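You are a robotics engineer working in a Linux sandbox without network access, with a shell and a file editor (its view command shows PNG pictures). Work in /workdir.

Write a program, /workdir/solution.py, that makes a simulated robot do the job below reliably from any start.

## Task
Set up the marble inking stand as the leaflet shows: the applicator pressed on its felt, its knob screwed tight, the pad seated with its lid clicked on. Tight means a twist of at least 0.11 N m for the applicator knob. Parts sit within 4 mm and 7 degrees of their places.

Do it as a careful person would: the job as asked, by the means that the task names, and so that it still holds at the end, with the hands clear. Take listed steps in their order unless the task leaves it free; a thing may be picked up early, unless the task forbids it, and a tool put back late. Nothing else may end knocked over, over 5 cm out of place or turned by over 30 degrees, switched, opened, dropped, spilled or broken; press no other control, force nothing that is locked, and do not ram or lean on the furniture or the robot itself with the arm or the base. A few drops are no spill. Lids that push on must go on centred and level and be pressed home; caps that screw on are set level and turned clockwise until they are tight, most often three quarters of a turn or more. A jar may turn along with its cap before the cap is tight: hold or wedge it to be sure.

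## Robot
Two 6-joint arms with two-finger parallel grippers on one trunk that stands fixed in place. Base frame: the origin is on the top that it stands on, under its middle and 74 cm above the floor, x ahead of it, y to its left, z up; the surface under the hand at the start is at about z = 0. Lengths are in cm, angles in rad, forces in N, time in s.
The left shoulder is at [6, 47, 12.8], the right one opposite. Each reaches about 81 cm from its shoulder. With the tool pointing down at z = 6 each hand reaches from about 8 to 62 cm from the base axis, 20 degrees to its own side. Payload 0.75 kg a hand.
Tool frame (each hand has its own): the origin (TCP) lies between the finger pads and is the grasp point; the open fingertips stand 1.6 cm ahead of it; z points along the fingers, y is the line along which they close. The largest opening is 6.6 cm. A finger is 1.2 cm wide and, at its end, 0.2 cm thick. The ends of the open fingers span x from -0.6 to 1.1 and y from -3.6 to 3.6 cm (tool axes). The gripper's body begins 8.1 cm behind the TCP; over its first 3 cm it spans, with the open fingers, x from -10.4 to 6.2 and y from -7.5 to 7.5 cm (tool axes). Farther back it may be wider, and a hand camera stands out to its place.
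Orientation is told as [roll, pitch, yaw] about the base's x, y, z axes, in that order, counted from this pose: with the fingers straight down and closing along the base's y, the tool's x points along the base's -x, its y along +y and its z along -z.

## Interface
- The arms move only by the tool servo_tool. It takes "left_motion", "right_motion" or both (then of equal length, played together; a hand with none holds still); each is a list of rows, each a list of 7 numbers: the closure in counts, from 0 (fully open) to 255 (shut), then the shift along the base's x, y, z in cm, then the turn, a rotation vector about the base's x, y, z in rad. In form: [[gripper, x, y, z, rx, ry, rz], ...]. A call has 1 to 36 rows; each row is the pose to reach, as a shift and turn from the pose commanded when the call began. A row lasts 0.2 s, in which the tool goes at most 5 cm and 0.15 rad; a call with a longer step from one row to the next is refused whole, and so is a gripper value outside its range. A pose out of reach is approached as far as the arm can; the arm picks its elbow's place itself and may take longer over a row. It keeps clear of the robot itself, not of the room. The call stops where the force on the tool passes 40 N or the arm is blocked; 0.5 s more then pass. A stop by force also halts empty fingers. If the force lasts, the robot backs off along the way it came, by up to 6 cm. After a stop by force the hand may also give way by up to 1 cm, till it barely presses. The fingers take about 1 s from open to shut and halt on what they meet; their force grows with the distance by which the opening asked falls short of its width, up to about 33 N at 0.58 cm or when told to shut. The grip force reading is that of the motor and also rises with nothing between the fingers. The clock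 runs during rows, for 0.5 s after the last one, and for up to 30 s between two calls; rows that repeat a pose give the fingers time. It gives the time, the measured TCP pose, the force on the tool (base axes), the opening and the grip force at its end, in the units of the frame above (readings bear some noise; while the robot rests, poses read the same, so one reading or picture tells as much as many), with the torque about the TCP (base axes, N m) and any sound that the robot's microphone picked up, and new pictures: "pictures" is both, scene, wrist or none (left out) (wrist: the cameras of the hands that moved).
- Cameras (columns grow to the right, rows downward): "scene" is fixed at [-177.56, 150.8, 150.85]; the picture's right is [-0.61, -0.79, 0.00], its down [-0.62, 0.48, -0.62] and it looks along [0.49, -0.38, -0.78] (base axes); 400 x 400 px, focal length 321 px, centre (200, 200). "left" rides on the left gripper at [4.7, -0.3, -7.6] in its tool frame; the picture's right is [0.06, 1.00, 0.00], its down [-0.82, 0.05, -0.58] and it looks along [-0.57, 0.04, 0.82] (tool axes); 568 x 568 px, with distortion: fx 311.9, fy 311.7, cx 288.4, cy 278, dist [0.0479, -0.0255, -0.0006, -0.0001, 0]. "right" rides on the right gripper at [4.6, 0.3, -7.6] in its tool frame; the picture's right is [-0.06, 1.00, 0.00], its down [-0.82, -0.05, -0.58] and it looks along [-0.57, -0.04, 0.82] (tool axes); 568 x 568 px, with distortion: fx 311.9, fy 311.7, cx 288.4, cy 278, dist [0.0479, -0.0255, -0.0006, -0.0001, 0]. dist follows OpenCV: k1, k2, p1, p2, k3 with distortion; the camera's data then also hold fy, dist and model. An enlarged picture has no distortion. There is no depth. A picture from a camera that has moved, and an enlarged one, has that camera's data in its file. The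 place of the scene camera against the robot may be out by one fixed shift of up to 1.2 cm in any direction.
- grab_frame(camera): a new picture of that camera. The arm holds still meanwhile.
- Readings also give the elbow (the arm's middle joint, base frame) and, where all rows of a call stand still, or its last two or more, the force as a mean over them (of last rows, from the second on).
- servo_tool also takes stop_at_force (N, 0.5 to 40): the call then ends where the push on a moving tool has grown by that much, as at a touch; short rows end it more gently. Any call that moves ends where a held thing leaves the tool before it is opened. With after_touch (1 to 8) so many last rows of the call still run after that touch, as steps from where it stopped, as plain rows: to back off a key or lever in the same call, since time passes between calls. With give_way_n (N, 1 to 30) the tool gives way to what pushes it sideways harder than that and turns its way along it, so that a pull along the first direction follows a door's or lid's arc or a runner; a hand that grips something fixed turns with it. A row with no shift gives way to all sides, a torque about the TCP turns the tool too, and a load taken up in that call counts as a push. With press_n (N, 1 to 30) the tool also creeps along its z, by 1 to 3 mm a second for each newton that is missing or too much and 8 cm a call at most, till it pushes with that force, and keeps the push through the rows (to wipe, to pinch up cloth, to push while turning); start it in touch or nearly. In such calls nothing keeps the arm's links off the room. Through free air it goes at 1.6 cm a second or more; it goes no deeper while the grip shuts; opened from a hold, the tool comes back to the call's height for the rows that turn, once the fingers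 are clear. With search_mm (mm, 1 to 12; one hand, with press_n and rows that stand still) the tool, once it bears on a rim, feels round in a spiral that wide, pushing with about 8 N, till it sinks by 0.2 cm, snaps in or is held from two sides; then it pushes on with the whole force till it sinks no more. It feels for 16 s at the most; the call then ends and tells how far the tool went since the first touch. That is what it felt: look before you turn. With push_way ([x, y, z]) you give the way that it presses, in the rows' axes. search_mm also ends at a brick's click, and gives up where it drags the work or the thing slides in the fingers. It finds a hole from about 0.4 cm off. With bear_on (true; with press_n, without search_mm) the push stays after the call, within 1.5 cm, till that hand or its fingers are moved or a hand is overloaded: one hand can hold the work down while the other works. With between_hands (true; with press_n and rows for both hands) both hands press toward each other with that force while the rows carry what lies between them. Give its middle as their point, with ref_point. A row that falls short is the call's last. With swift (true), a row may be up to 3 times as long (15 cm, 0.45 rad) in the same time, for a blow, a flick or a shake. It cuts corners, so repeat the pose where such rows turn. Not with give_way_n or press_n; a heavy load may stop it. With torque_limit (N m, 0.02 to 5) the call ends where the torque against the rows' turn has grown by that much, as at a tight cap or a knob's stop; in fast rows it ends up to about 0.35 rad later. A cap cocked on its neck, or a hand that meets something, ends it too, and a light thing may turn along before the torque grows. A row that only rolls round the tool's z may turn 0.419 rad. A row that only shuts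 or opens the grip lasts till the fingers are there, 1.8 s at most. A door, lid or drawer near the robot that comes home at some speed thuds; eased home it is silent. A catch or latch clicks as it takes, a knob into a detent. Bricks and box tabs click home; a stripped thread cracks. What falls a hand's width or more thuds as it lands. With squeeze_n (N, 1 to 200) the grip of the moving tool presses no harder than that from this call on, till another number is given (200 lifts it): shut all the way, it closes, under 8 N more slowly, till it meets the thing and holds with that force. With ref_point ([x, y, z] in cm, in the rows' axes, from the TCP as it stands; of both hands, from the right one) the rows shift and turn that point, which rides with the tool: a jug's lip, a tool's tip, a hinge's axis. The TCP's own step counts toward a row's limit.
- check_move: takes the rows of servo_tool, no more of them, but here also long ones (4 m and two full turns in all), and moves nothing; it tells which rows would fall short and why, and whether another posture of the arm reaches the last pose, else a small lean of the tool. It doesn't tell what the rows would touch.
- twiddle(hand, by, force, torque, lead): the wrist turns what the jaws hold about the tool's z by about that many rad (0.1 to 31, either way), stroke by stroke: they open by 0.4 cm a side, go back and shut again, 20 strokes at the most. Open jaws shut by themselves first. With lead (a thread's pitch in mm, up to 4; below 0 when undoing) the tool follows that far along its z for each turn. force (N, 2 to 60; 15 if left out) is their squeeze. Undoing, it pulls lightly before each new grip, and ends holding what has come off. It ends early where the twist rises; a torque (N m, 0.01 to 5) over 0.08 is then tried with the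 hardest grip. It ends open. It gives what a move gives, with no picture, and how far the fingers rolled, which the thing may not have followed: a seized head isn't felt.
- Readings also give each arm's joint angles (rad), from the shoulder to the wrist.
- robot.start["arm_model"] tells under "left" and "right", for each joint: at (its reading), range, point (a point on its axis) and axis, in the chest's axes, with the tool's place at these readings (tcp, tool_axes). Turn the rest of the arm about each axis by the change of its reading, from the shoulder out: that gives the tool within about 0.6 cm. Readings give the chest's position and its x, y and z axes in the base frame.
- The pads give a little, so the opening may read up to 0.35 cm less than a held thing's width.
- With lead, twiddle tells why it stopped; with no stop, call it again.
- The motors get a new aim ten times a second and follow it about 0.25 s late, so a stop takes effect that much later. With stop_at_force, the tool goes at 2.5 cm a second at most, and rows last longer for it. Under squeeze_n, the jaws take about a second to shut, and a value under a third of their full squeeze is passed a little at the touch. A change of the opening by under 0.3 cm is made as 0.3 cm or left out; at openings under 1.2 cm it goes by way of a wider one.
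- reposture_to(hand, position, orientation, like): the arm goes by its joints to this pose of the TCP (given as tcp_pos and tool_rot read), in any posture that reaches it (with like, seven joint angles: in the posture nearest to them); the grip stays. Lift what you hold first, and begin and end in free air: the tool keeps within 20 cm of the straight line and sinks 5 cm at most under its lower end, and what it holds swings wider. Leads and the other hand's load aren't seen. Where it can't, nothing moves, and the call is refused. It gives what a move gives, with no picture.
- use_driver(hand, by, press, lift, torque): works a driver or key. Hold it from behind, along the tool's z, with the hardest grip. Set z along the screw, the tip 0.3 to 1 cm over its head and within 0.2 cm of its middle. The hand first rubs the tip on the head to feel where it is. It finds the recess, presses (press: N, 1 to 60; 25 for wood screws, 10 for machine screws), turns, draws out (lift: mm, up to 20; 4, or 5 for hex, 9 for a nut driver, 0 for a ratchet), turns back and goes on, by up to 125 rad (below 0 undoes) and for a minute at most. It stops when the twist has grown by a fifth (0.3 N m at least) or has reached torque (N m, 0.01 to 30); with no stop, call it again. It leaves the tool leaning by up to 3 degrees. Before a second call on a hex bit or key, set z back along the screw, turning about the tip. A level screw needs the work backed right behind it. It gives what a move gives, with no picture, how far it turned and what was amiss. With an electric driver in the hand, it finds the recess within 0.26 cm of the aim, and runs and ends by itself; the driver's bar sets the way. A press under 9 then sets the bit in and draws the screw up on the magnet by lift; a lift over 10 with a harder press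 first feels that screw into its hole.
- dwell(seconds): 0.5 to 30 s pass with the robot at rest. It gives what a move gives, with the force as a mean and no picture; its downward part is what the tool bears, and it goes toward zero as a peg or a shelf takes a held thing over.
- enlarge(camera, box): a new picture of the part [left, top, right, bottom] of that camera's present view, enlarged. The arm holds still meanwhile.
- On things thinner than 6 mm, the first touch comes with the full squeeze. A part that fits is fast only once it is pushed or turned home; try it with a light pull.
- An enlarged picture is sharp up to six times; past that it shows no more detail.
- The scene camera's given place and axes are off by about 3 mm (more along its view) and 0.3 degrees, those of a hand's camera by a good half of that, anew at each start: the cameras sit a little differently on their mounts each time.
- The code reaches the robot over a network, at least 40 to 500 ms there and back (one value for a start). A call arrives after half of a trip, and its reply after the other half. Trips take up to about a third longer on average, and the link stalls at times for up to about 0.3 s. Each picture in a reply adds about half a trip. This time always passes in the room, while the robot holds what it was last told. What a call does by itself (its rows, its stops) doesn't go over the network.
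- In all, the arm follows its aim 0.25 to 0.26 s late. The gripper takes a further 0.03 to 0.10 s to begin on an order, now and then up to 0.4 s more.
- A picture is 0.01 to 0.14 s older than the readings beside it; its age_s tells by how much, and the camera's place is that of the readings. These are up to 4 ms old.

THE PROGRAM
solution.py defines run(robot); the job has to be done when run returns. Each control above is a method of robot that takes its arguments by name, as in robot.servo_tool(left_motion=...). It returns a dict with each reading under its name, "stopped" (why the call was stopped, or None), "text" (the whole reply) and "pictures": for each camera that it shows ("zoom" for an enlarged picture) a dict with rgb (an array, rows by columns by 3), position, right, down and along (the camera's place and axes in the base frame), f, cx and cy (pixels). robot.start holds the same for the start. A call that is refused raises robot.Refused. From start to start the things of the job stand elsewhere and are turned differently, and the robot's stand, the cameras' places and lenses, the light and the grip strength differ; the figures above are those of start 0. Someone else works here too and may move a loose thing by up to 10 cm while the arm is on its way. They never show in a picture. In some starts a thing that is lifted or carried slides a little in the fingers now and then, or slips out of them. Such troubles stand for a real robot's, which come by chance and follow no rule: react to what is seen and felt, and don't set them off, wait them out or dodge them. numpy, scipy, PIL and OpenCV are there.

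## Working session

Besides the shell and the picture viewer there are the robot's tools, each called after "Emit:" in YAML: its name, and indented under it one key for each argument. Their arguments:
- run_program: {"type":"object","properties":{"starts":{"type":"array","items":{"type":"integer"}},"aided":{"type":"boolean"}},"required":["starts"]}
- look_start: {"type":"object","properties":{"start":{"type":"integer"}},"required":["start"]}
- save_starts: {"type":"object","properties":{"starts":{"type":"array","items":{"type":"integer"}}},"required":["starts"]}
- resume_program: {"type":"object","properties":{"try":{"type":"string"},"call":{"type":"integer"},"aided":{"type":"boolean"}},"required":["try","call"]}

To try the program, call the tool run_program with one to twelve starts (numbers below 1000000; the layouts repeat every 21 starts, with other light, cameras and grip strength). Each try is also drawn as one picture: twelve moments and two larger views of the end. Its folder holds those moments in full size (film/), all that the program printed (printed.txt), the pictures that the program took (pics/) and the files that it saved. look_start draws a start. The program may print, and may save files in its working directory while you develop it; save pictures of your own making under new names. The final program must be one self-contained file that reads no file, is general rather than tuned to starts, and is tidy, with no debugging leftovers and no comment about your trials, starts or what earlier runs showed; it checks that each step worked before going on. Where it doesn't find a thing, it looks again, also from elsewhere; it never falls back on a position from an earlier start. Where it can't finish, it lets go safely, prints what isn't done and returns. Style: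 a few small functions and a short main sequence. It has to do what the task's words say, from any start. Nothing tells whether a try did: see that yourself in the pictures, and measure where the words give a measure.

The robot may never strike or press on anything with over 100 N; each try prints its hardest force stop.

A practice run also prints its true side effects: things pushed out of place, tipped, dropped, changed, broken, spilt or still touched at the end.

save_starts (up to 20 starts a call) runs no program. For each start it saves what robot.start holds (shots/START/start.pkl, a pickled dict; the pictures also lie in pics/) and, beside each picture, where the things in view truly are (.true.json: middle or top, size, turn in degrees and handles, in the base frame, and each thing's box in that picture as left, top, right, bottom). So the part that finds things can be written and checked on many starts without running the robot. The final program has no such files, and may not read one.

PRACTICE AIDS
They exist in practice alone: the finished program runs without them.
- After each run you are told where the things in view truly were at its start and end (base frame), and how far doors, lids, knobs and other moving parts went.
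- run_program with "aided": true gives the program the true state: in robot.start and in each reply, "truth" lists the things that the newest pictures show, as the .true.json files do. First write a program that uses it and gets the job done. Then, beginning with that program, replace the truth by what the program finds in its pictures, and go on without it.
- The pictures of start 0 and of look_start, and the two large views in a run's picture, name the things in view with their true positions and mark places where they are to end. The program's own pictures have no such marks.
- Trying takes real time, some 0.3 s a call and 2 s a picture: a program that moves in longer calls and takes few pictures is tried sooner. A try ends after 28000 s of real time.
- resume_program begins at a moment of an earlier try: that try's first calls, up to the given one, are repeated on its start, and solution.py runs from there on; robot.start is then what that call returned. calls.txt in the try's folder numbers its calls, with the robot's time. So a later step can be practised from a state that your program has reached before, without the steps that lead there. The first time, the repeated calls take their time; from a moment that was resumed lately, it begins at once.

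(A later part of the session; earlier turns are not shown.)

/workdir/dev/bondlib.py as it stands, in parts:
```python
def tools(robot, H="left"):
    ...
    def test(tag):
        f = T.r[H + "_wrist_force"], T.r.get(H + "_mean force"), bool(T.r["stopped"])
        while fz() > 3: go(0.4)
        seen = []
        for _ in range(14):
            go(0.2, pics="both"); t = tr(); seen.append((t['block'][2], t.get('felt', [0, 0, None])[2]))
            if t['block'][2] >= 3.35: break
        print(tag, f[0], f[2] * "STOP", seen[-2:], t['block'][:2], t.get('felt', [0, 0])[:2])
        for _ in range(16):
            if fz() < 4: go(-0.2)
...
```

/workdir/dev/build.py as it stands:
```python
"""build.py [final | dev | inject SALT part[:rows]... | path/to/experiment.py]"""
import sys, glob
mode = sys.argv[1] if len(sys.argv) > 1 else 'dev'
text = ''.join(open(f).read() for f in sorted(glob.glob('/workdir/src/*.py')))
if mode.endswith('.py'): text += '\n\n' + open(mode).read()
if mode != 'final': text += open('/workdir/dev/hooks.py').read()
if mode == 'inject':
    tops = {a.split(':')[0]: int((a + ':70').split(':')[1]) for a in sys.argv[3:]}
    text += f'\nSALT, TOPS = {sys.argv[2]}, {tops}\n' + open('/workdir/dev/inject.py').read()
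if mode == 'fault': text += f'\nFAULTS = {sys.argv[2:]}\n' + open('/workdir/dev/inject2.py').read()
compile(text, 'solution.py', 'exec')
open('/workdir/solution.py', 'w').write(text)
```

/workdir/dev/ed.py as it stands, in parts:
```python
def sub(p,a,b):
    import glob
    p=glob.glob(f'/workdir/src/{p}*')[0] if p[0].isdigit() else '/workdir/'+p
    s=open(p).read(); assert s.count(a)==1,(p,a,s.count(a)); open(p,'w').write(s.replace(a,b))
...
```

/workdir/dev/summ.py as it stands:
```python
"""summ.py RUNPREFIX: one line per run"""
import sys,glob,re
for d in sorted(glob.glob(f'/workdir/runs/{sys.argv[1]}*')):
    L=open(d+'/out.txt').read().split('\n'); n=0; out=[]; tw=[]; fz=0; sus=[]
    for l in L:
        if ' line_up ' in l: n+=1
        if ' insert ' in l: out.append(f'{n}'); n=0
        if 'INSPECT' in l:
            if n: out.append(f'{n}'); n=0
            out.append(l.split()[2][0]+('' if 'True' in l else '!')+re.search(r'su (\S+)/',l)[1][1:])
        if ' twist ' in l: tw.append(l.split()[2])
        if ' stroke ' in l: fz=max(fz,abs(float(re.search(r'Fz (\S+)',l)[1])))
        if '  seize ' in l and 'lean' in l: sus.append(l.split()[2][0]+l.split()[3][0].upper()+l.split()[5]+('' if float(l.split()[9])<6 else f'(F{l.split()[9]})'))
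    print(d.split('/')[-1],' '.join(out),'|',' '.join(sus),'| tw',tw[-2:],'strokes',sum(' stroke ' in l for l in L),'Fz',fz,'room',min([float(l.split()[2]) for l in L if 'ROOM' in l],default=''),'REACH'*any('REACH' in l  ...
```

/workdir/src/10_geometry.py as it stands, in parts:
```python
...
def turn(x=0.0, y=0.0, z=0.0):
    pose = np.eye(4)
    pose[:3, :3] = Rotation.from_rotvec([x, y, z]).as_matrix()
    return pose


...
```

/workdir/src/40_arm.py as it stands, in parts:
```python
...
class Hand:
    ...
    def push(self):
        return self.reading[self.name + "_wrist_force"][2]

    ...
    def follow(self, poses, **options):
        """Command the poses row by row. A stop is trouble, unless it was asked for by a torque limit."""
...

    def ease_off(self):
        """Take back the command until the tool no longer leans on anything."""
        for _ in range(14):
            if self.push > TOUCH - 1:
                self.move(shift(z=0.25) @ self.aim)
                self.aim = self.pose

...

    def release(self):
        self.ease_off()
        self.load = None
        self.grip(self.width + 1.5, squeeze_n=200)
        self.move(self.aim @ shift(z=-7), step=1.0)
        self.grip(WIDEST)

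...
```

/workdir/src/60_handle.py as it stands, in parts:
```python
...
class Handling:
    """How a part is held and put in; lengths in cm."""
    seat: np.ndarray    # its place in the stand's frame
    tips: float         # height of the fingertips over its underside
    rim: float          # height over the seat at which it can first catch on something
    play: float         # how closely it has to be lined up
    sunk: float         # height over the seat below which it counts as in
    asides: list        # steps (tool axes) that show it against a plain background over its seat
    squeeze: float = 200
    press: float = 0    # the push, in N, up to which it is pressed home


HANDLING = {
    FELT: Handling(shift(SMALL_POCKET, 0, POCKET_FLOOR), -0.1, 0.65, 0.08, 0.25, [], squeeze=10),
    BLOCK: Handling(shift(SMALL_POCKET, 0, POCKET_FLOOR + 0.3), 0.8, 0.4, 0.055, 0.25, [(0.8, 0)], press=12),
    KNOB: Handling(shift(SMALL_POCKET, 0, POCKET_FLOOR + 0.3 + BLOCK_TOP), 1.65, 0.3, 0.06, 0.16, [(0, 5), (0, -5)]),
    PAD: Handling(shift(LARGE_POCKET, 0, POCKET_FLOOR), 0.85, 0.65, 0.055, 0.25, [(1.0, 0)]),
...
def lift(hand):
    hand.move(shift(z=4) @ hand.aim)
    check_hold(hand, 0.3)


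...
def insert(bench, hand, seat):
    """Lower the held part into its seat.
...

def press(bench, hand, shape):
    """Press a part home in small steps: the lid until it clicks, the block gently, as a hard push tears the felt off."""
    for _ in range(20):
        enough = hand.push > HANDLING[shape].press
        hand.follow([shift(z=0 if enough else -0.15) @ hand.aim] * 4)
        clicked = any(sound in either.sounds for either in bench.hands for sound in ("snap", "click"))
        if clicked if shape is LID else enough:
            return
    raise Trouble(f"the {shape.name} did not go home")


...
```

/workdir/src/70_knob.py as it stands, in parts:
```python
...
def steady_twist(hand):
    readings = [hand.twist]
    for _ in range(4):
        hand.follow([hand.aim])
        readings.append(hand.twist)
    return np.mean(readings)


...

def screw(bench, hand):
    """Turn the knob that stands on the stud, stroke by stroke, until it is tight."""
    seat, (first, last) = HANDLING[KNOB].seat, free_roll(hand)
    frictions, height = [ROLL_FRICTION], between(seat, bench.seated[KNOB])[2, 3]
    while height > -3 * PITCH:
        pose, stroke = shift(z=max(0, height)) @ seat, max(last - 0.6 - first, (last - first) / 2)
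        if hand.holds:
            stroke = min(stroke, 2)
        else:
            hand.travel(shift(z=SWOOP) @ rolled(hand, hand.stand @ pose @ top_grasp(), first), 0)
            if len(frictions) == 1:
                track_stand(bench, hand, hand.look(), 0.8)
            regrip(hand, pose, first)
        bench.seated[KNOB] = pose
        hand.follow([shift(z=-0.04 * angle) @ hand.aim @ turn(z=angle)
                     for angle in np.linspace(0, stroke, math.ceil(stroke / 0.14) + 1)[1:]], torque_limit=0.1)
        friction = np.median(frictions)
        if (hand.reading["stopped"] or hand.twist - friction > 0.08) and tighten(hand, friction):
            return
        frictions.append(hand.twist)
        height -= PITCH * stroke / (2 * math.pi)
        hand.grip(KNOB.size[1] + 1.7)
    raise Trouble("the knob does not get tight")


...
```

```bash
cd /workdir; cat dev/ed.py
python3 - <<'E'
import sys; sys.path.insert(0,'dev')
from ed import *
sub('40','''    def ease_off(self):
        """Take back the command until the tool no longer leans on anything."""
        for _ in range(14):
            if self.push > TOUCH - 1:''','''    def ease_off(self, push=TOUCH - 1):
        """Take back the command until the tool leans on things with no more than that push."""
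        for _ in range(14):
            if self.push > push:''')
sub('40','''    def release(self):
        self.ease_off()''','''    def release(self, push=TOUCH - 1):
        self.ease_off(push)''')
sub('60','''    press: float = 0    # the push, in N, up to which it is pressed home
''','''    press: float = 0    # the push, in N, up to which it is pressed home
    parting: float = 4  # the push under which it is let go; kept up over the felt, which a tug would peel off
''')
sub('60','''[(0.8, 0)], press=12),''','''[(0.8, 0)], press=16, parting=10),''')
sub('60','''0.16, [(0, 5), (0, -5)]),''','''0.16, [(0, 5), (0, -5)],
                   press=8, parting=14),''')
sub('60','''    """Press a part home in small steps: the lid until it clicks, the block gently, as a hard push tears the felt off."""''','''    """Press a part home in small steps: the lid until it clicks, the others until the push is reached."""''')
sub('60','''        press(bench, hand, shape)
    hand.release()''','''        press(bench, hand, shape)
    hand.release(HANDLING[shape].parting)''')
sub('70','''    screw(bench, hand)
    hand.release()''','''    screw(bench, hand)
    press(bench, hand, shape)
    hand.release(HANDLING[shape].parting)''')
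sub('70','''    for _ in range(14):
        twist = steady_twist(hand) - friction
        if twist > TIGHT:
            break
        hand.follow([hand.aim @ turn(z=0.04)])''','''    for _ in range(24):
        twist = steady_twist(hand) - friction
        if twist > TIGHT:
            break
        hand.follow([hand.aim @ turn(z=0.04 if twist < TIGHT / 3 else 0.02)])''')
E
python3 dev/build.py dev; cat src/10_geometry.py src/20_shapes.py
```

```text
def sub(p,a,b):
    import glob
    p=glob.glob(f'/workdir/src/{p}*')[0] if p[0].isdigit() else '/workdir/'+p
    s=open(p).read(); assert s.count(a)==1,(p,a,s.count(a)); open(p,'w').write(s.replace(a,b))
def between_marks(p,a,b,new):
    import glob
    p=glob.glob(f'/workdir/src/{p}*')[0] if p[0].isdigit() else '/workdir/'+p
    s=open(p).read(); i=s.index(a); j=s.index(b,i+1) if b else len(s); open(p,'w').write(s[:i]+new+s[j:])
import math
from contextlib import suppress
from dataclasses import dataclass, field, replace
from itertools import groupby, product

import cv2
import numpy as np
from scipy.ndimage import gaussian_filter, maximum_filter1d
from scipy.spatial.distance import cdist
from scipy.spatial.transform import Rotation

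UP = np.array([0.0, 0.0, 1.0])


# ---------------------------------------------------------------- poses (4 x 4, cm and rad)

def shift(x=0.0, y=0.0, z=0.0):
    pose = np.eye(4)
    pose[:3, 3] = x, y, z
    return pose


def turn(x=0.0, y=0.0, z=0.0):
    pose = np.eye(4)
    pose[:3, :3] = Rotation.from_rotvec([x, y, z]).as_matrix()
    return pose


def offset(step):
    return shift(*step[:3]) @ turn(*step[3:])


def as_step(pose):
    return np.r_[pose[:3, 3], Rotation.from_matrix(pose[:3, :3]).as_rotvec()]


def between(a, b):
    """Pose b in the frame of pose a."""
    return np.linalg.inv(a) @ b


def place(pose, points):
    return np.asarray(points, float) @ pose[:3, :3].T + pose[:3, 3]


def heading(pose):
    return math.atan2(pose[1, 0], pose[0, 0])


def lean(pose):
    return math.acos(np.clip(pose[2, 2], -1, 1))


DOWN = turn(y=math.pi)
HALF_TURN = turn(z=math.pi)



# ---------------------------------------------------------------- the things, as convex pieces

# Weights on log R, G, B that make a piece stand out from the table.
WHITE, DARK, WOOD, STEEL = (0, 0.2, 0.8), (-0.3, -0.7, 0), (2.2, -2.4, 0), (-1.5, 0, 1.5)
EITHER = (0.3, 0.7, 0)    # lighter or darker, as the light falls


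def slab(length, width, low, high, x=0.0, bevel=0.0):
    corners = np.array(list(product((-1, 1), repeat=3)), float)
    half = np.array([length, width, high - low]) / 2 - bevel
    rounding = np.array([d for d in product((0, 1), repeat=3) if any(d)], float)
    rounding *= bevel / np.linalg.norm(rounding, axis=1, keepdims=True)
    return (corners[:, None] * (half + rounding)).reshape(-1, 3) + [x, 0, (low + high) / 2]


def turned(*profile):
    angles = np.linspace(0, 2 * math.pi, 40, endpoint=False)
    return np.array([[r * math.cos(a), r * math.sin(a), z] for r, z in profile for a in angles])


@dataclass(frozen=True)
class Shape:
    """Solid pieces that give the outline, marks on top of them, and veils that hide it; z = 0 is the underside."""
    name: str
    tone: tuple
    size: tuple
    pieces: list = field(compare=False)
    marks: list = field(compare=False, default_factory=list)
    veils: list = field(compare=False, default_factory=list)

    @property
    def points(self):
        return np.vstack(self.pieces + [cloud for cloud, _ in self.marks])


STAND_TOP, POCKET_FLOOR, SMALL_POCKET, LARGE_POCKET = 2.1, 1.45, -4.7, 3.6
BLOCK_TOP, STUD_TOP, PAD_SHOULDER, LID_TOP = 2.0, 2.95, 1.4, 1.3
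KNOB_MIDDLE, KNOB_HEAD, KNOB_TOP = 2.1, 2.7, 3.8

STAND = Shape("stand", WHITE, (17.6, 9.6, STAND_TOP),
              [np.vstack([turned((0.8, STAND_TOP)) + [8 * a, 4 * b, 0] for a in (-1, 1) for b in (-1, 1)])],
              [(slab(5.76, 3.76, STAND_TOP, STAND_TOP, SMALL_POCKET), DARK),
               (slab(7.76, 5.36, STAND_TOP, STAND_TOP, LARGE_POCKET), DARK)])
FELT = Shape("felt", WHITE, (5.4, 3.4, 0.3), [slab(5.4, 3.4, 0, 0.3, bevel=0.1)])
BLOCK = Shape("block", WOOD, (5.6, 3.6, BLOCK_TOP), [slab(5.6, 3.6, 0, BLOCK_TOP, bevel=0.08)],
              [(turned((0.3, BLOCK_TOP), (0.3, STUD_TOP)), STEEL)])
PAD = Shape("pad", DARK, (7.6, 5.2, 2.3),
            [slab(7.6, 5.2, 0, PAD_SHOULDER, bevel=0.21), slab(6.9, 4.5, 1, 1.9, bevel=0.12),
             slab(6.18, 3.78, 1, 2.3, bevel=0.1)],
            [(slab(6.18, 3.78, 1.8, 2.3, bevel=0.1), EITHER)])
LID = Shape("lid", DARK, (7.6, 5.2, LID_TOP), [slab(7.6, 5.2, 0, LID_TOP, bevel=0.04)],
            [(slab(5.3, 4.25, LID_TOP, LID_TOP, 0.67), WHITE)])
KNOB = Shape("knob", WOOD, (3.5, 2.7, 2.8),
             [turned((0.98, 0), (1.0, 0.3), (0.77, 0.8)), turned((0.77, 0.8), (0.77, 1.38)),
              turned((0.77, 1.38), (1.09, 1.75), (1.3, 2.07), (1.39, 2.45), (1.4, 2.7), (1.36, 3.1), (1.2, 3.5),
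                     (0.95, KNOB_TOP))])
ON_ITS_SIDE = shift(z=1.4) @ turn(y=1.46) @ shift(z=-KNOB_MIDDLE)
ON_ITS_HEAD = shift(z=KNOB_TOP) @ turn(y=math.pi)
STRAY_FELT = replace(FELT, veils=[slab(7, 5, 0, 0.3)])
BLOCK_UNDER_KNOB = replace(BLOCK, marks=[], veils=[turned((1.1, BLOCK_TOP), (1.6, 4.5), (1.6, 6.4))])


def finger(width, side):
    """Tip corners (near and far from the camera) and a point up each of their edges, in the tool frame."""
    points = np.array([[0.94, 0, 1.58], [-0.11, 0, 1.58], [1.57, 2.3, -2.4], [-1.81, 0.47, -2.97]])
    return (points + [0, width / 2, 0]) * [1, side, 1]
```

Emit:
run_program:
  starts: [441,442,443,444,445,446,447,448,449,450,451,452]
  aided: true

```text
start 441: the program ran to its end; ended at 671 s after 344 calls; force stops 0; side effects: none; picture: runs/077_start441/film.png
truly, at the start (base frame, cm): marble inking stand middle [20.6, 0.4, 1.1], turned 18.0 degrees; applicator block middle [27.2, 25.8, 2.3], turned -1.0 degrees; small solvent pad middle [26.5, -38.2, 1.2], turned 126.0 degrees; solvent pad lid middle [1.1, -17.6, 0.7], turned -177.0 degrees; craft foil roll middle [68.0, -53.0, 7.5], turned 90.0 degrees; applicator parts board middle [20.0, 24.1, 0.8], turned -76.0 degrees; solvent pad board middle [17.3, -23.3, 0.4], turned -76.0 degrees; inking leaflet middle [48.8, 6.3, 13.3], turned -76.0 degrees
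truly, at the end (base frame, cm): marble inking stand middle [20.6, 0.4, 1.1], turned 18.0 degrees; applicator block middle [16.1, -1.1, 3.2], turned -164.0 degrees; applicator knob middle [16.1, -1.1, 5.7], turned -95.0 degrees; solvent pad lid middle [24.0, 1.5, 3.5], turned -162.0 degrees; applicator parts board middle [20.0, 24.1, 0.8], turned -76.0 degrees; solvent pad board middle [17.3, -23.3, 0.4], turned -76.0 degrees; inking leaflet middle [48.8, 6.3, 13.3], turned -76.0 degrees
[344] The inking stand is set up.

start 442: the program ran to its end; ended at 742 s after 325 calls; force stops 0; side effects: none; picture: runs/077_start442/film.png
truly, at the start (base frame, cm): marble inking stand middle [21.2, 0.2, 1.1], turned -90.0 degrees; solvent pad lid middle [21.4, -22.0, 1.5], turned -151.0 degrees; inking leaflet middle [49.0, 1.3, 13.3], turned -96.0 degrees; applicator parts board middle [17.5, 21.0, 0.8], turned -89.0 degrees; solvent pad board middle [13.4, -27.0, 0.4], turned -98.0 degrees; blank tag carton middle [67.0, 48.0, 3.0], turned -98.0 degrees
truly, at the end (base frame, cm): marble inking stand middle [21.2, 0.2, 1.1], turned -90.0 degrees; applicator block middle [21.2, 4.8, 3.2], turned -92.0 degrees; applicator knob middle [21.2, 4.8, 5.7], turned -137.0 degrees; solvent pad board middle [13.4, -27.0, 0.4], turned -98.0 degrees; applicator parts board middle [17.5, 21.0, 0.8], turned -89.0 degrees; inking leaflet middle [49.0, 1.3, 13.3], turned -96.0 degrees
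[325] The inking stand is set up.

start 443: the program ran to its end; ended at 771 s after 361 calls; force stops 0; side effects: none; picture: runs/077_start443/film.png
truly, at the start (base frame, cm): marble inking stand middle [20.0, -4.2, 1.1], turned -148.0 degrees; small solvent pad middle [5.2, -27.0, 1.8], turned -19.0 degrees; solvent pad lid middle [19.3, -19.3, 1.5], turned -29.0 degrees; craft foil roll middle [68.0, -53.0, 7.5], turned 90.0 degrees; blank tag carton middle [67.0, 48.0, 3.0], turned -98.0 degrees; applicator parts board middle [15.9, 25.7, 0.8], turned -86.0 degrees; solvent pad board middle [15.6, -25.9, 0.4], turned -94.0 degrees; inking leaflet middle [48.9, -6.0, 13.3], turned -110.0 degrees
truly, at the end (base frame, cm): marble inking stand middle [19.9, -3.9, 1.1], turned -148.0 degrees; applicator block middle [23.9, -1.4, 3.2], turned 30.0 degrees; small solvent pad middle [16.8, -6.0, 2.6], turned -148.0 degrees; applicator knob middle [23.9, -1.4, 5.7], turned 172.0 degrees; solvent pad lid middle [16.8, -6.0, 3.5], turned -148.0 degrees; solvent pad board middle [15.6, -25.9, 0.4], turned -94.0 degrees; applicator parts board middle [15.9, 25.7, 0.8], turned -86.0 degrees; inking leaflet middle [48.9, -6.0, 13.3], turned -110.0 degrees
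[361] The inking stand is set up.

start 444: the program ran to its end; ended at 882 s after 358 calls; force stops 0; side effects: none; picture: runs/077_start444/film.png
truly, at the start (base frame, cm): marble inking stand middle [20.2, -1.3, 1.1], turned -129.0 degrees; applicator block middle [28.4, 22.3, 2.0], turned 107.0 degrees; small solvent pad middle [12.3, -17.7, 2.0], turned -74.0 degrees; solvent pad lid middle [22.8, -31.9, 1.5], turned 122.0 degrees; craft foil roll middle [68.0, -53.0, 7.5], turned 90.0 degrees; solvent pad board middle [15.7, -27.6, 0.4], turned -116.0 degrees; blank tag carton middle [67.0, 48.0, 3.0], turned -98.0 degrees; applicator parts board middle [16.6, 26.9, 0.8], turned -73.0 degrees; inking leaflet middle [46.9, -7.8, 13.3], turned -103.0 degrees
truly, at the end (base frame, cm): marble inking stand middle [20.2, -1.3, 1.1], turned -129.0 degrees; applicator block middle [23.1, 2.3, 3.2], turned -131.0 degrees; applicator knob middle [23.1, 2.3, 5.7], turned -108.0 degrees; solvent pad board middle [15.7, -27.6, 0.4], turned -116.0 degrees; applicator parts board middle [16.6, 26.9, 0.8], turned -73.0 degrees; inking leaflet middle [46.9, -7.8, 13.3], turned -103.0 degrees
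[358] The inking stand is set up.

start 445: the program ran to its end; ended at 639 s after 293 calls; force stops 0; side effects: none; picture: runs/077_start445/film.png
truly, at the start (base frame, cm): marble inking stand middle [19.7, 0.9, 1.1], turned 19.0 degrees; applicator block middle [20.6, 23.4, 2.3], turned -117.0 degrees; small solvent pad middle [13.1, -25.6, 2.0], turned 65.0 degrees; craft foil roll middle [68.0, -53.0, 7.5], turned 90.0 degrees; applicator parts board middle [11.8, 23.8, 0.8], turned -70.0 degrees; solvent pad board middle [12.5, -26.7, 0.4], turned -97.0 degrees; blank tag carton middle [67.0, 48.0, 3.0], turned -98.0 degrees; inking leaflet middle [47.3, 8.5, 13.3], turned -72.0 degrees
truly, at the end (base frame, cm): marble inking stand middle [19.7, 0.8, 1.1], turned 19.0 degrees; applicator block middle [15.3, -0.7, 3.2], turned 17.0 degrees; applicator knob middle [15.3, -0.7, 5.7], turned -47.0 degrees; solvent pad lid middle [23.2, 2.0, 3.5], turned 19.0 degrees; solvent pad board middle [12.5, -26.8, 0.4], turned -97.0 degrees; applicator parts board middle [11.8, 23.8, 0.8], turned -70.0 degrees; inking leaflet middle [47.3, 8.5, 13.3], turned -72.0 degrees
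[293] The inking stand is set up.

start 446: the program ran to its end; ended at 1021 s after 475 calls; force stops 0; side effects: none; picture: runs/077_start446/film.png
truly, at the start (base frame, cm): marble inking stand middle [22.1, -2.0, 1.1], turned 158.0 degrees; applicator block middle [22.8, 31.4, 1.9], turned -44.0 degrees; small solvent pad middle [5.4, -14.9, 1.7], turned -62.0 degrees; solvent pad lid middle [21.9, -16.4, 1.4], turned 150.0 degrees; craft foil roll middle [68.0, -53.0, 7.5], turned 90.0 degrees; inking leaflet middle [48.2, -12.8, 13.3], turned -80.0 degrees; applicator parts board middle [11.7, 26.6, 0.8], turned -79.0 degrees; solvent pad board middle [13.5, -24.4, 0.4], turned -110.0 degrees
truly, at the end (base frame, cm): marble inking stand middle [22.2, -1.7, 1.1], turned 159.0 degrees; applicator block middle [26.7, -3.4, 3.2], turned 157.0 degrees; solvent pad lid middle [18.9, -0.4, 3.5], turned -21.0 degrees; solvent pad board middle [13.4, -24.4, 0.4], turned -110.0 degrees; applicator parts board middle [11.7, 26.6, 0.8], turned -79.0 degrees; inking leaflet middle [48.2, -12.8, 13.3], turned -80.0 degrees
[32] felt: the left arm was stopped: stopped in row 12 (left hand): the held thing left the tool; the commanded pose is now the measured one
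[151] block: the left arm was stopped: stopped in row 4 (left hand): the held thing left the tool; the commanded pose is now the measured one
[241] knob: the fingers missed
[475] The inking stand is set up.

start 447: the program ran to its end; ended at 1161 s after 468 calls; force stops 0; side effects: none; picture: runs/077_start447/film.png
truly, at the start (base frame, cm): marble inking stand middle [22.5, 5.4, 1.1], turned 21.0 degrees; applicator block middle [26.9, 28.5, 1.5], turned 77.0 degrees; solvent pad lid middle [28.0, -22.1, 1.2], turned 92.0 degrees; craft foil roll middle [68.0, -53.0, 7.5], turned 90.0 degrees; applicator parts board middle [12.4, 26.0, 0.8], turned -91.0 degrees; solvent pad board middle [15.8, -25.1, 0.4], turned -104.0 degrees
truly, at the end (base frame, cm): marble inking stand middle [22.5, 5.3, 1.1], turned 21.0 degrees; applicator block middle [18.1, 3.6, 3.2], turned 19.0 degrees; solvent pad lid middle [25.9, 6.7, 3.5], turned -159.0 degrees; solvent pad board middle [15.8, -25.1, 0.4], turned -104.0 degrees; applicator parts board middle [12.4, 26.0, 0.8], turned -91.0 degrees; inking leaflet middle [49.2, 6.3, 13.3], turned -98.0 degrees
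[237] pad: the fingers missed
[269] pad: the fingers missed
[301] pad: the fingers missed
[335] pad: the pad has slipped in the fingers
[468] The inking stand is set up.

start 448: the program ran to its end; ended at 928 s after 391 calls; force stops 0; side effects: none; picture: runs/077_start448/film.png
truly, at the start (base frame, cm): marble inking stand middle [17.5, -3.1, 1.1], turned -19.0 degrees; small solvent pad middle [19.1, -16.5, 2.0], turned -138.0 degrees; solvent pad lid middle [28.5, -25.0, 1.4], turned -152.0 degrees; craft foil roll middle [68.0, -53.0, 7.5], turned 90.0 degrees; solvent pad board middle [18.9, -23.7, 0.4], turned -97.0 degrees; applicator parts board middle [15.0, 26.5, 0.8], turned -90.0 degrees; blank tag carton middle [67.0, 48.0, 3.0], turned -98.0 degrees
truly, at the end (base frame, cm): marble inking stand middle [17.5, -3.2, 1.1], turned -19.0 degrees; applicator block middle [13.1, -1.6, 3.2], turned -21.0 degrees; small solvent pad middle [21.0, -4.3, 2.6], turned -19.0 degrees; applicator knob middle [13.1, -1.6, 5.7], turned 157.0 degrees; solvent pad lid middle [21.0, -4.3, 3.5], turned -19.0 degrees; solvent pad board middle [18.8, -23.7, 0.4], turned -97.0 degrees; applicator parts board middle [14.8, 26.8, 0.8], turned -89.0 degrees; inking leaflet middle [45.7, 0.5, 13.3], turned -86.0 degrees
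[391] The inking stand is set up.

start 449: the program ran to its end; ended at 569 s after 216 calls; force stops 0; side effects: stand knob is still touched; picture: runs/077_start449/film.png
truly, at the start (base frame, cm): marble inking stand middle [18.8, 4.7, 1.1], turned -14.0 degrees; applicator block middle [17.3, 26.2, 2.3], turned -62.0 degrees; small solvent pad middle [17.2, -18.1, 2.0], turned 56.0 degrees; solvent pad lid middle [4.2, -18.6, 1.1], turned 132.0 degrees; craft foil roll middle [68.0, -53.0, 7.5], turned 90.0 degrees; applicator parts board middle [13.2, 26.1, 0.8], turned -78.0 degrees; solvent pad board middle [18.1, -19.1, 0.4], turned -59.0 degrees; inking leaflet middle [47.4, 1.0, 13.3], turned -100.0 degrees
truly, at the end (base frame, cm): marble inking stand middle [18.8, 4.7, 1.1], turned -14.0 degrees; applicator block middle [14.3, 5.9, 3.2], turned -14.0 degrees; small solvent pad middle [17.2, -18.1, 2.0], turned 56.0 degrees; applicator knob middle [14.3, 5.9, 5.7], turned 148.0 degrees; solvent pad lid middle [4.2, -18.6, 1.1], turned 132.0 degrees; applicator parts board middle [13.3, 26.2, 0.8], turned -78.0 degrees; solvent pad board middle [18.1, -19.1, 0.4], turned -59.0 degrees; inking leaflet middle [47.4, 1.0, 13.3], turned -100.0 degrees
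[93] block: the block has slipped in the fingers
[94] block: the left arm was stopped: stopped in row 1 (left hand): the held thing left the tool; the commanded pose is now the measured one
KeyboardInterrupt: slow simulator

start 450: the program ran to its end; ended at 724 s after 330 calls; force stops 0; side effects: none; picture: runs/077_start450/film.png
truly, at the start (base frame, cm): marble inking stand middle [16.7, 1.9, 1.1], turned -49.0 degrees; white blending felt middle [20.8, -20.1, 1.8], turned 83.0 degrees; applicator block middle [24.1, -29.8, 2.3], turned 11.0 degrees; small solvent pad middle [26.8, 27.1, 2.0], turned 158.0 degrees; solvent pad lid middle [26.9, 16.0, 1.5], turned -1.0 degrees; applicator parts board middle [16.1, -24.1, 0.8], turned 83.0 degrees; solvent pad board middle [18.3, 23.3, 0.4], turned 90.0 degrees
truly, at the end (base frame, cm): marble inking stand middle [16.8, 1.9, 1.1], turned -49.0 degrees; applicator block middle [13.7, 5.5, 3.2], turned 129.0 degrees; applicator knob middle [13.7, 5.5, 5.7], turned 167.0 degrees; solvent pad lid middle [19.2, -0.8, 3.5], turned -50.0 degrees; solvent pad board middle [18.3, 23.3, 0.4], turned 90.0 degrees; applicator parts board middle [16.1, -24.1, 0.8], turned 83.0 degrees
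[330] The inking stand is set up.

start 451: the program ran to its end; ended at 632 s after 297 calls; force stops 0; side effects: none; picture: runs/077_start451/film.png
truly, at the start (base frame, cm): marble inking stand middle [19.9, 3.0, 1.1], turned -143.0 degrees; applicator block middle [6.6, 23.8, 1.9], turned 46.0 degrees; small solvent pad middle [4.5, -15.2, 1.6], turned -167.0 degrees; solvent pad lid middle [21.8, -21.7, 1.5], turned -145.0 degrees; craft foil roll middle [68.0, -53.0, 7.5], turned 90.0 degrees; blank tag carton middle [67.0, 48.0, 3.0], turned -98.0 degrees; solvent pad board middle [14.8, -27.1, 0.4], turned -104.0 degrees; applicator parts board middle [18.3, 25.1, 0.8], turned -89.0 degrees; inking leaflet middle [47.0, -8.8, 13.3], turned -106.0 degrees
truly, at the end (base frame, cm): marble inking stand middle [19.9, 3.0, 1.1], turned -143.0 degrees; applicator block middle [23.7, 5.8, 3.2], turned 35.0 degrees; applicator knob middle [23.7, 5.8, 5.7], turned 137.0 degrees; solvent pad lid middle [17.1, 0.8, 3.5], turned -143.0 degrees; applicator parts board middle [18.3, 25.1, 0.8], turned -89.0 degrees; solvent pad board middle [14.8, -27.1, 0.4], turned -104.0 degrees; inking leaflet middle [47.0, -8.8, 13.3], turned -106.0 degrees
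[297] The inking stand is set up.

start 452: the program ran to its end; ended at 700 s after 315 calls; force stops 0; side effects: none; picture: runs/077_start452/film.png
truly, at the start (base frame, cm): marble inking stand middle [18.8, 0.4, 1.1], turned 41.0 degrees; applicator block middle [2.6, 22.4, 1.5], turned -76.0 degrees; solvent pad lid middle [27.7, -20.6, 0.7], turned -25.0 degrees; craft foil roll middle [68.0, -53.0, 7.5], turned 90.0 degrees; applicator parts board middle [16.6, 22.3, 0.8], turned -85.0 degrees; solvent pad board middle [10.4, -24.9, 0.4], turned -86.0 degrees; inking leaflet middle [45.2, -5.4, 13.3], turned -94.0 degrees
truly, at the end (base frame, cm): marble inking stand middle [18.8, 0.4, 1.1], turned 41.0 degrees; applicator block middle [15.2, -2.7, 3.2], turned 39.0 degrees; applicator knob middle [15.2, -2.7, 5.7], turned -75.0 degrees; solvent pad lid middle [21.5, 2.8, 3.5], turned 41.0 degrees; applicator parts board middle [16.6, 22.3, 0.8], turned -85.0 degrees; solvent pad board middle [10.4, -24.9, 0.4], turned -86.0 degrees; inking leaflet middle [45.2, -5.4, 13.3], turned -94.0 degrees
[315] The inking stand is set up.
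```

```bash
cd /workdir; python3 dev/summ.py 077 | cut -c4-230; grep -h "  press" runs/077*/out.txt | awk '{printf "%s %s %s %s | ", $3,$5,$6,$7}' | fold -w 200; echo; awk -F'[][]' '$2>=215 && $2<=370' runs/077_start447/out.txt | cut -c1-165
```

```text
_start441 3 f.00 5 b.86 2 b.94 3 p.88 3 l.89 | fL2 kL42 bL8(F6.5) kL4 pR3 lR1 | tw ['0.194', '0.213'] strokes 9 Fz 10.4 room   real time 356 cpu 17 robot 671.0
_start442 2 f.00 4 b.85 2 b.91 5 p.84 2 l.95 | fL2 kL14 kL23 bL9 kL2 pR6 lR2 | tw ['0.183', '0.201'] strokes 9 Fz 11.4 room 0.1  real time 387 cpu 18 robot 741.5
_start443 5 f.00 9 b.90 5 b.95 4 p.77 3 l.91 | fL3 kL1 kL28 bL10 kR3 pR12(F8.2) lR2(F8.6) | tw ['0.061', '0.214'] strokes 9 Fz 12.7 room -0.5  real time 424 cpu 20 robot 771.3
_start444 8 f.98 6 b.90 3 b.97 3 p.82 6 l.89 | fL1 kL17 kL22 bL17 kL0 pR1(F7.2) lR1(F6.8) | tw ['0.188', '0.202'] strokes 9 Fz 10.6 room   real time 450 cpu 21 robot 882.2
_start445 2 f.00 2 b.85 3 b.86 4 p.87 2 l.00 | fL1 kL16(F6.0) bL3 kR4 pR3 lR9 | tw ['0.014', '0.237'] strokes 11 Fz 8.0 room   real time 325 cpu 15 robot 639.0
_start446 f.00 6 b.90 5 b.84 3 b.90 3 p.88 2 l.00 | fL1 kL4 kL38 bL18 bL18 kR4 kR19 kR2 pR4 lR15(F6.1) | tw ['0.216', '0.236'] strokes 10 Fz 10.0 room   real time 493 cpu 30 robot 1020.8
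_start447 4 f.00 2 b.89 4 b.89 5 14 p.86 5 l.00 | fL5 kL31 bL4(F8.9) kL6(F6.4) pR10(F6.6) pR11 pR11 pR11(F6.7) pR10(F6.8) lR11 | tw ['0.024', '0.18'] strokes 9 Fz 11.6 room   real time 519 cpu 31 robot 1161.0
_start448 2 f.00 6 b.88 3 b.93 2 p.79 4 l.78 | fL1 kL27 kL10 kL25 bL1 kR0 pR3(F6.7) lR12 | tw ['0.186', '0.208'] strokes 13 Fz 6.9 room -1.0  real time 441 cpu 20 robot 928.0
_start449 2 f.00 3 b.87 | fL0 kL30 bL2(F6.0) bL3 kL4(F6.6) | tw ['steady_twist(hand)'] strokes 9 Fz 9.9 room   real time 382 cpu 13 robot 567.6
_start450 3 f.00 2 b.87 3 b.93 3 p.78 4 l.99 | fR1 kR24 bR4 kL5 pL9 lL11(F6.0) | tw ['0.182', '0.225'] strokes 12 Fz 6.6 room   real time 367 cpu 16 robot 724.2
_start451 3 f.00 5 b.92 4 b.89 3 p.90 3 l.89 | fL3 kL43(F6.4) bL13(F6.9) kL4 pR2(F8.6) lR3 | tw ['0.044', '0.233'] strokes 9 Fz 10.6 room   real time 324 cpu 15 robot 632.2
_start452 2 f.00 6 b.93 2 b.96 2 p.88 3 l.00 | fL2 kL29 bL3(F8.5) kR2 pR1(F7.3) lR8 | tw ['0.185', '0.248'] strokes 9 Fz 11.3 room   real time 354 cpu 15 robot 699.9
block 4.1, 16.8]  | knob 0.3, 7.2]  | lid -1.7, 15.3] snap | block 3.1, 16.5]  | knob 0.1, 10.8]  | lid 1.8, 10.4] snap | block 1.5, 14.9]  | knob 1.9, 10.2]  | lid 2.1, 17.1] snap | block 2.3, 15.9] 
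 | knob -2.3, 8.3]  | lid -0.7, 12.4] snap | block 3.4, 18.5]  | knob 0.0, 12.3]  | lid -1.4, 13.6] snap | block 1.6, 17.0]  | knob 3.4, 6.5]  | lid 0.0, 11.1] snap | block 3.5, 16.5]  | knob -0.1, 9.
4]  | lid -0.5, 10.2] snap | block 1.8, 15.3]  | knob 0.4, 8.8]  | lid -3.6, 14.2] snap | block 4.5, 16.0]  | block -4.1, 17.3]  | knob -0.3, 10.2]  | lid 1.8, 13.5] snap | block 4.2, 17.0]  | knob -1
.3, 8.6]  | lid -2.3, 12.8] snap | block 1.1, 15.7]  | knob -0.3, 7.5]  | lid -2.8, 15.5] snap | 
[216]   press knob [-0.6, -0.1, 9.4] 
[220] INSPECT block True [-0.9 -0.5  3.1] tilt 2.2 su 0.89/0.65 true [-0.2 -0.1 -0.5 -2.   0. ]
[224] stand right [23.   4.7 -0.2 -0.  -0.   0.4] 0.84/0.92
[226]   locate pad 4 [  7.9 -16.7   1.4] lean 9 su 0.88/1.00 [([7.1, -15.4, 1.7], 9)]
[226]   LOCATED pad (array([  7.9, -16.7,   1.4]), 9) ([7.1, -15.4, 1.7], 9)
[230]    take pad moved [-0.7  0.7  3.9 -1.8  2.4 -0.6] su 0.74/1.00 at [ 3.1  1.4 95.4]
[233]    take pad moved [ 1.6  1.5 -1.9 -0.5  0.3 -0.1] su 0.79/1.00 at [-1.1  1.5 62.3]
[235]    take pad moved [ 1.4  0.6 -2.6 -0.4 -1.9  0.2] su 0.78/1.00 at [-0.   0.4 33.5]
[237]   seize pad right lean 10 w 3.7 Fz 6.6 None
[237] PRINT pad: the fingers missed
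[251] survey {'stand': [23.2, 1.6], 'lid': [28.8, -22.9], 'pad': [7.4, -17.0], 'block': [16.7, 2.2], 'felt': [16.9, 2.3], 'knob': [16.8, 2.3]}
[255] stand right [23.   4.6 -0.2 -0.  -0.   0.4] 0.88/0.88
[258]   locate pad 4 [  7.6 -16.8   1.3] lean 10 su 0.86/1.00 [([6.8, -15.6, 1.7], 8)]
[258]   LOCATED pad (array([  7.6, -16.8,   1.3]), 10) ([6.8, -15.6, 1.7], 8)
[262]    take pad moved [-1.1  1.3  5.2 -0.9  2.5 -0.6] su 0.75/1.00 at [ 1.1  1.  89.4]
[265]    take pad moved [ 0.9  0.9 -1.6 -0.5 -1.7  0.2] su 0.77/1.00 at [-0.5  0.9 62.3]
[267]    take pad moved [ 1.2  0.7 -3.3 -0.2 -0.9  0.1] su 0.76/1.00 at [ 0.4  0.9 36.5]
[269]   seize pad right lean 11 w 4.48 Fz 4.5 None
[269] PRINT pad: the fingers missed
[283] survey {'stand': [22.8, 1.2], 'lid': [28.8, -22.9], 'pad': [7.4, -17.3], 'block': [16.7, 2.2], 'felt': [16.9, 2.3], 'knob': [16.8, 2.3]}
[287] stand right [23.   4.6 -0.2 -0.  -0.   0.4] 0.87/0.90
[290]   locate pad 4 [  7.6 -17.    1.4] lean 10 su 0.86/1.00 [([6.8, -15.7, 1.7], 9)]
[290]   LOCATED pad (array([  7.6, -17. ,   1.4]), 10) ([6.8, -15.7, 1.7], 9)
[294]    take pad moved [ 0.2  1.   4.  -1.7  1.3 -0.5] su 0.75/1.00 at [ 2.2 -0.2 92.4]
[297]    take pad moved [ 1.3  0.8 -2.3 -0.4  0.6 -0.1] su 0.78/1.00 at [ 0.1  2.  63.6]
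[299]    take pad moved [ 1.3  1.  -2.5 -0.3 -2.6  0.3] su 0.76/1.00 at [ 1.   0.5 34.7]
[301]   seize pad right lean 11 w 4.48 Fz 3.6 None
[301] PRINT pad: the fingers missed
[314] survey {'stand': [22.8, 1.2], 'lid': [28.8, -22.9], 'pad': [7.1, -17.0], 'block': [16.7, 2.2], 'felt': [16.9, 2.3], 'knob': [16.8, 2.3]}
[319] stand right [23.   4.6 -0.2 -0.  -0.   0.4] 0.88/0.89
[322]   locate pad 4 [  7.4 -17.    1.4] lean 10 su 0.84/1.00 [([6.7, -15.7, 1.7], 8)]
[322]   LOCATED pad (array([  7.4, -17. ,   1.4]), 10) ([6.7, -15.7, 1.7], 8)
[326]    take pad moved [ 0.5  1.1  3.4 -1.8  1.2 -0.4] su 0.77/1.00 at [ 0.3  0.4 89.8]
[329]    take pad moved [ 1.1  1.1 -1.4 -0.3 -1.6  0.1] su 0.78/1.00 at [ 1.8  1.4 62.1]
[331]    take pad moved [ 0.9  0.7 -3.6 -0.1 -1.1  0.2] su 0.76/1.00 at [ 1.   1.2 36.2]
[333]   seize pad right lean 11 w 4.78 Fz 6.7 [-3.4 -2.3  6.8]
[335]    hold pad [10.2 -0.3 -8.1 -0.6 -1.9 -0.2] su 0.90/0.88 w 4.48 tips [-3.4 -2.3  6.8]
[335] PRINT pad: the pad has slipped in the fingers
[341] stand right [23.   4.6 -0.2 -0.  -0.   0.4] 0.87/0.88
[344]   locate pad 4 [  5.2 -17.   -0.4] lean 1 su 0.87/1.00 [([4.5, -16.6, 1.2], 0)]
[344]   LOCATED pad (array([  5.2, -17. ,  -0.4]), 1) ([4.5, -16.6, 1.2], 0)
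[348]    take pad moved [-0.6 -0.1  3.7  0.4  2.1  0.2] su 0.80/1.00 at [-0.4  3.7 88.5]
[351]    take pad moved [ 0.7  0.4  0.4 -3.8 -0.2  0.2] su 0.80/1.00 at [-0.1  1.8 58.4]
[353]    take pad moved [ 1.2  0.5  0.4  2.2 -0.8  0.1] su 0.81/1.00 at [-2.1 -1.7 29.3]
[355]    take pad moved [-0.4  0.2 -0.3 -1.5  0.4 -0.1] su 0.85/1.00 at [-1.5  0.9 31.6]
[357]    take pad moved [ 0.3 -0.  -0.1  1.7 -0.4  0.1] su 0.83/1.00 at [-1.3  0.4 30.2]
[359]   seize pad right lean 10 w 5.08 Fz 6.8 [-4.7 -0.2  8.4]
[361]    hold pad [-0.2 -0.   0.5 -0.2  0.5 -0. ] su 0.90/0.92 w 5.08 tips [-4.6  0.   7.9]
[367]    line_up [  2.5   4.8 -14.6   1.4  -1.4  -0. ] st 0.96/0.33 est [-2.5 -4.8  9.4] true [-2.3 -4.4  9.   0.   3. ] Fz -0.5
[369]    line_up [ 0.4 -0.2 -2.8  0.3 -0.3 -0.1] st 0.95/0.24 est [-0.4  0.2  6.2] true [-0.2  1.2  6.   0.   2. ] Fz 1.3
```

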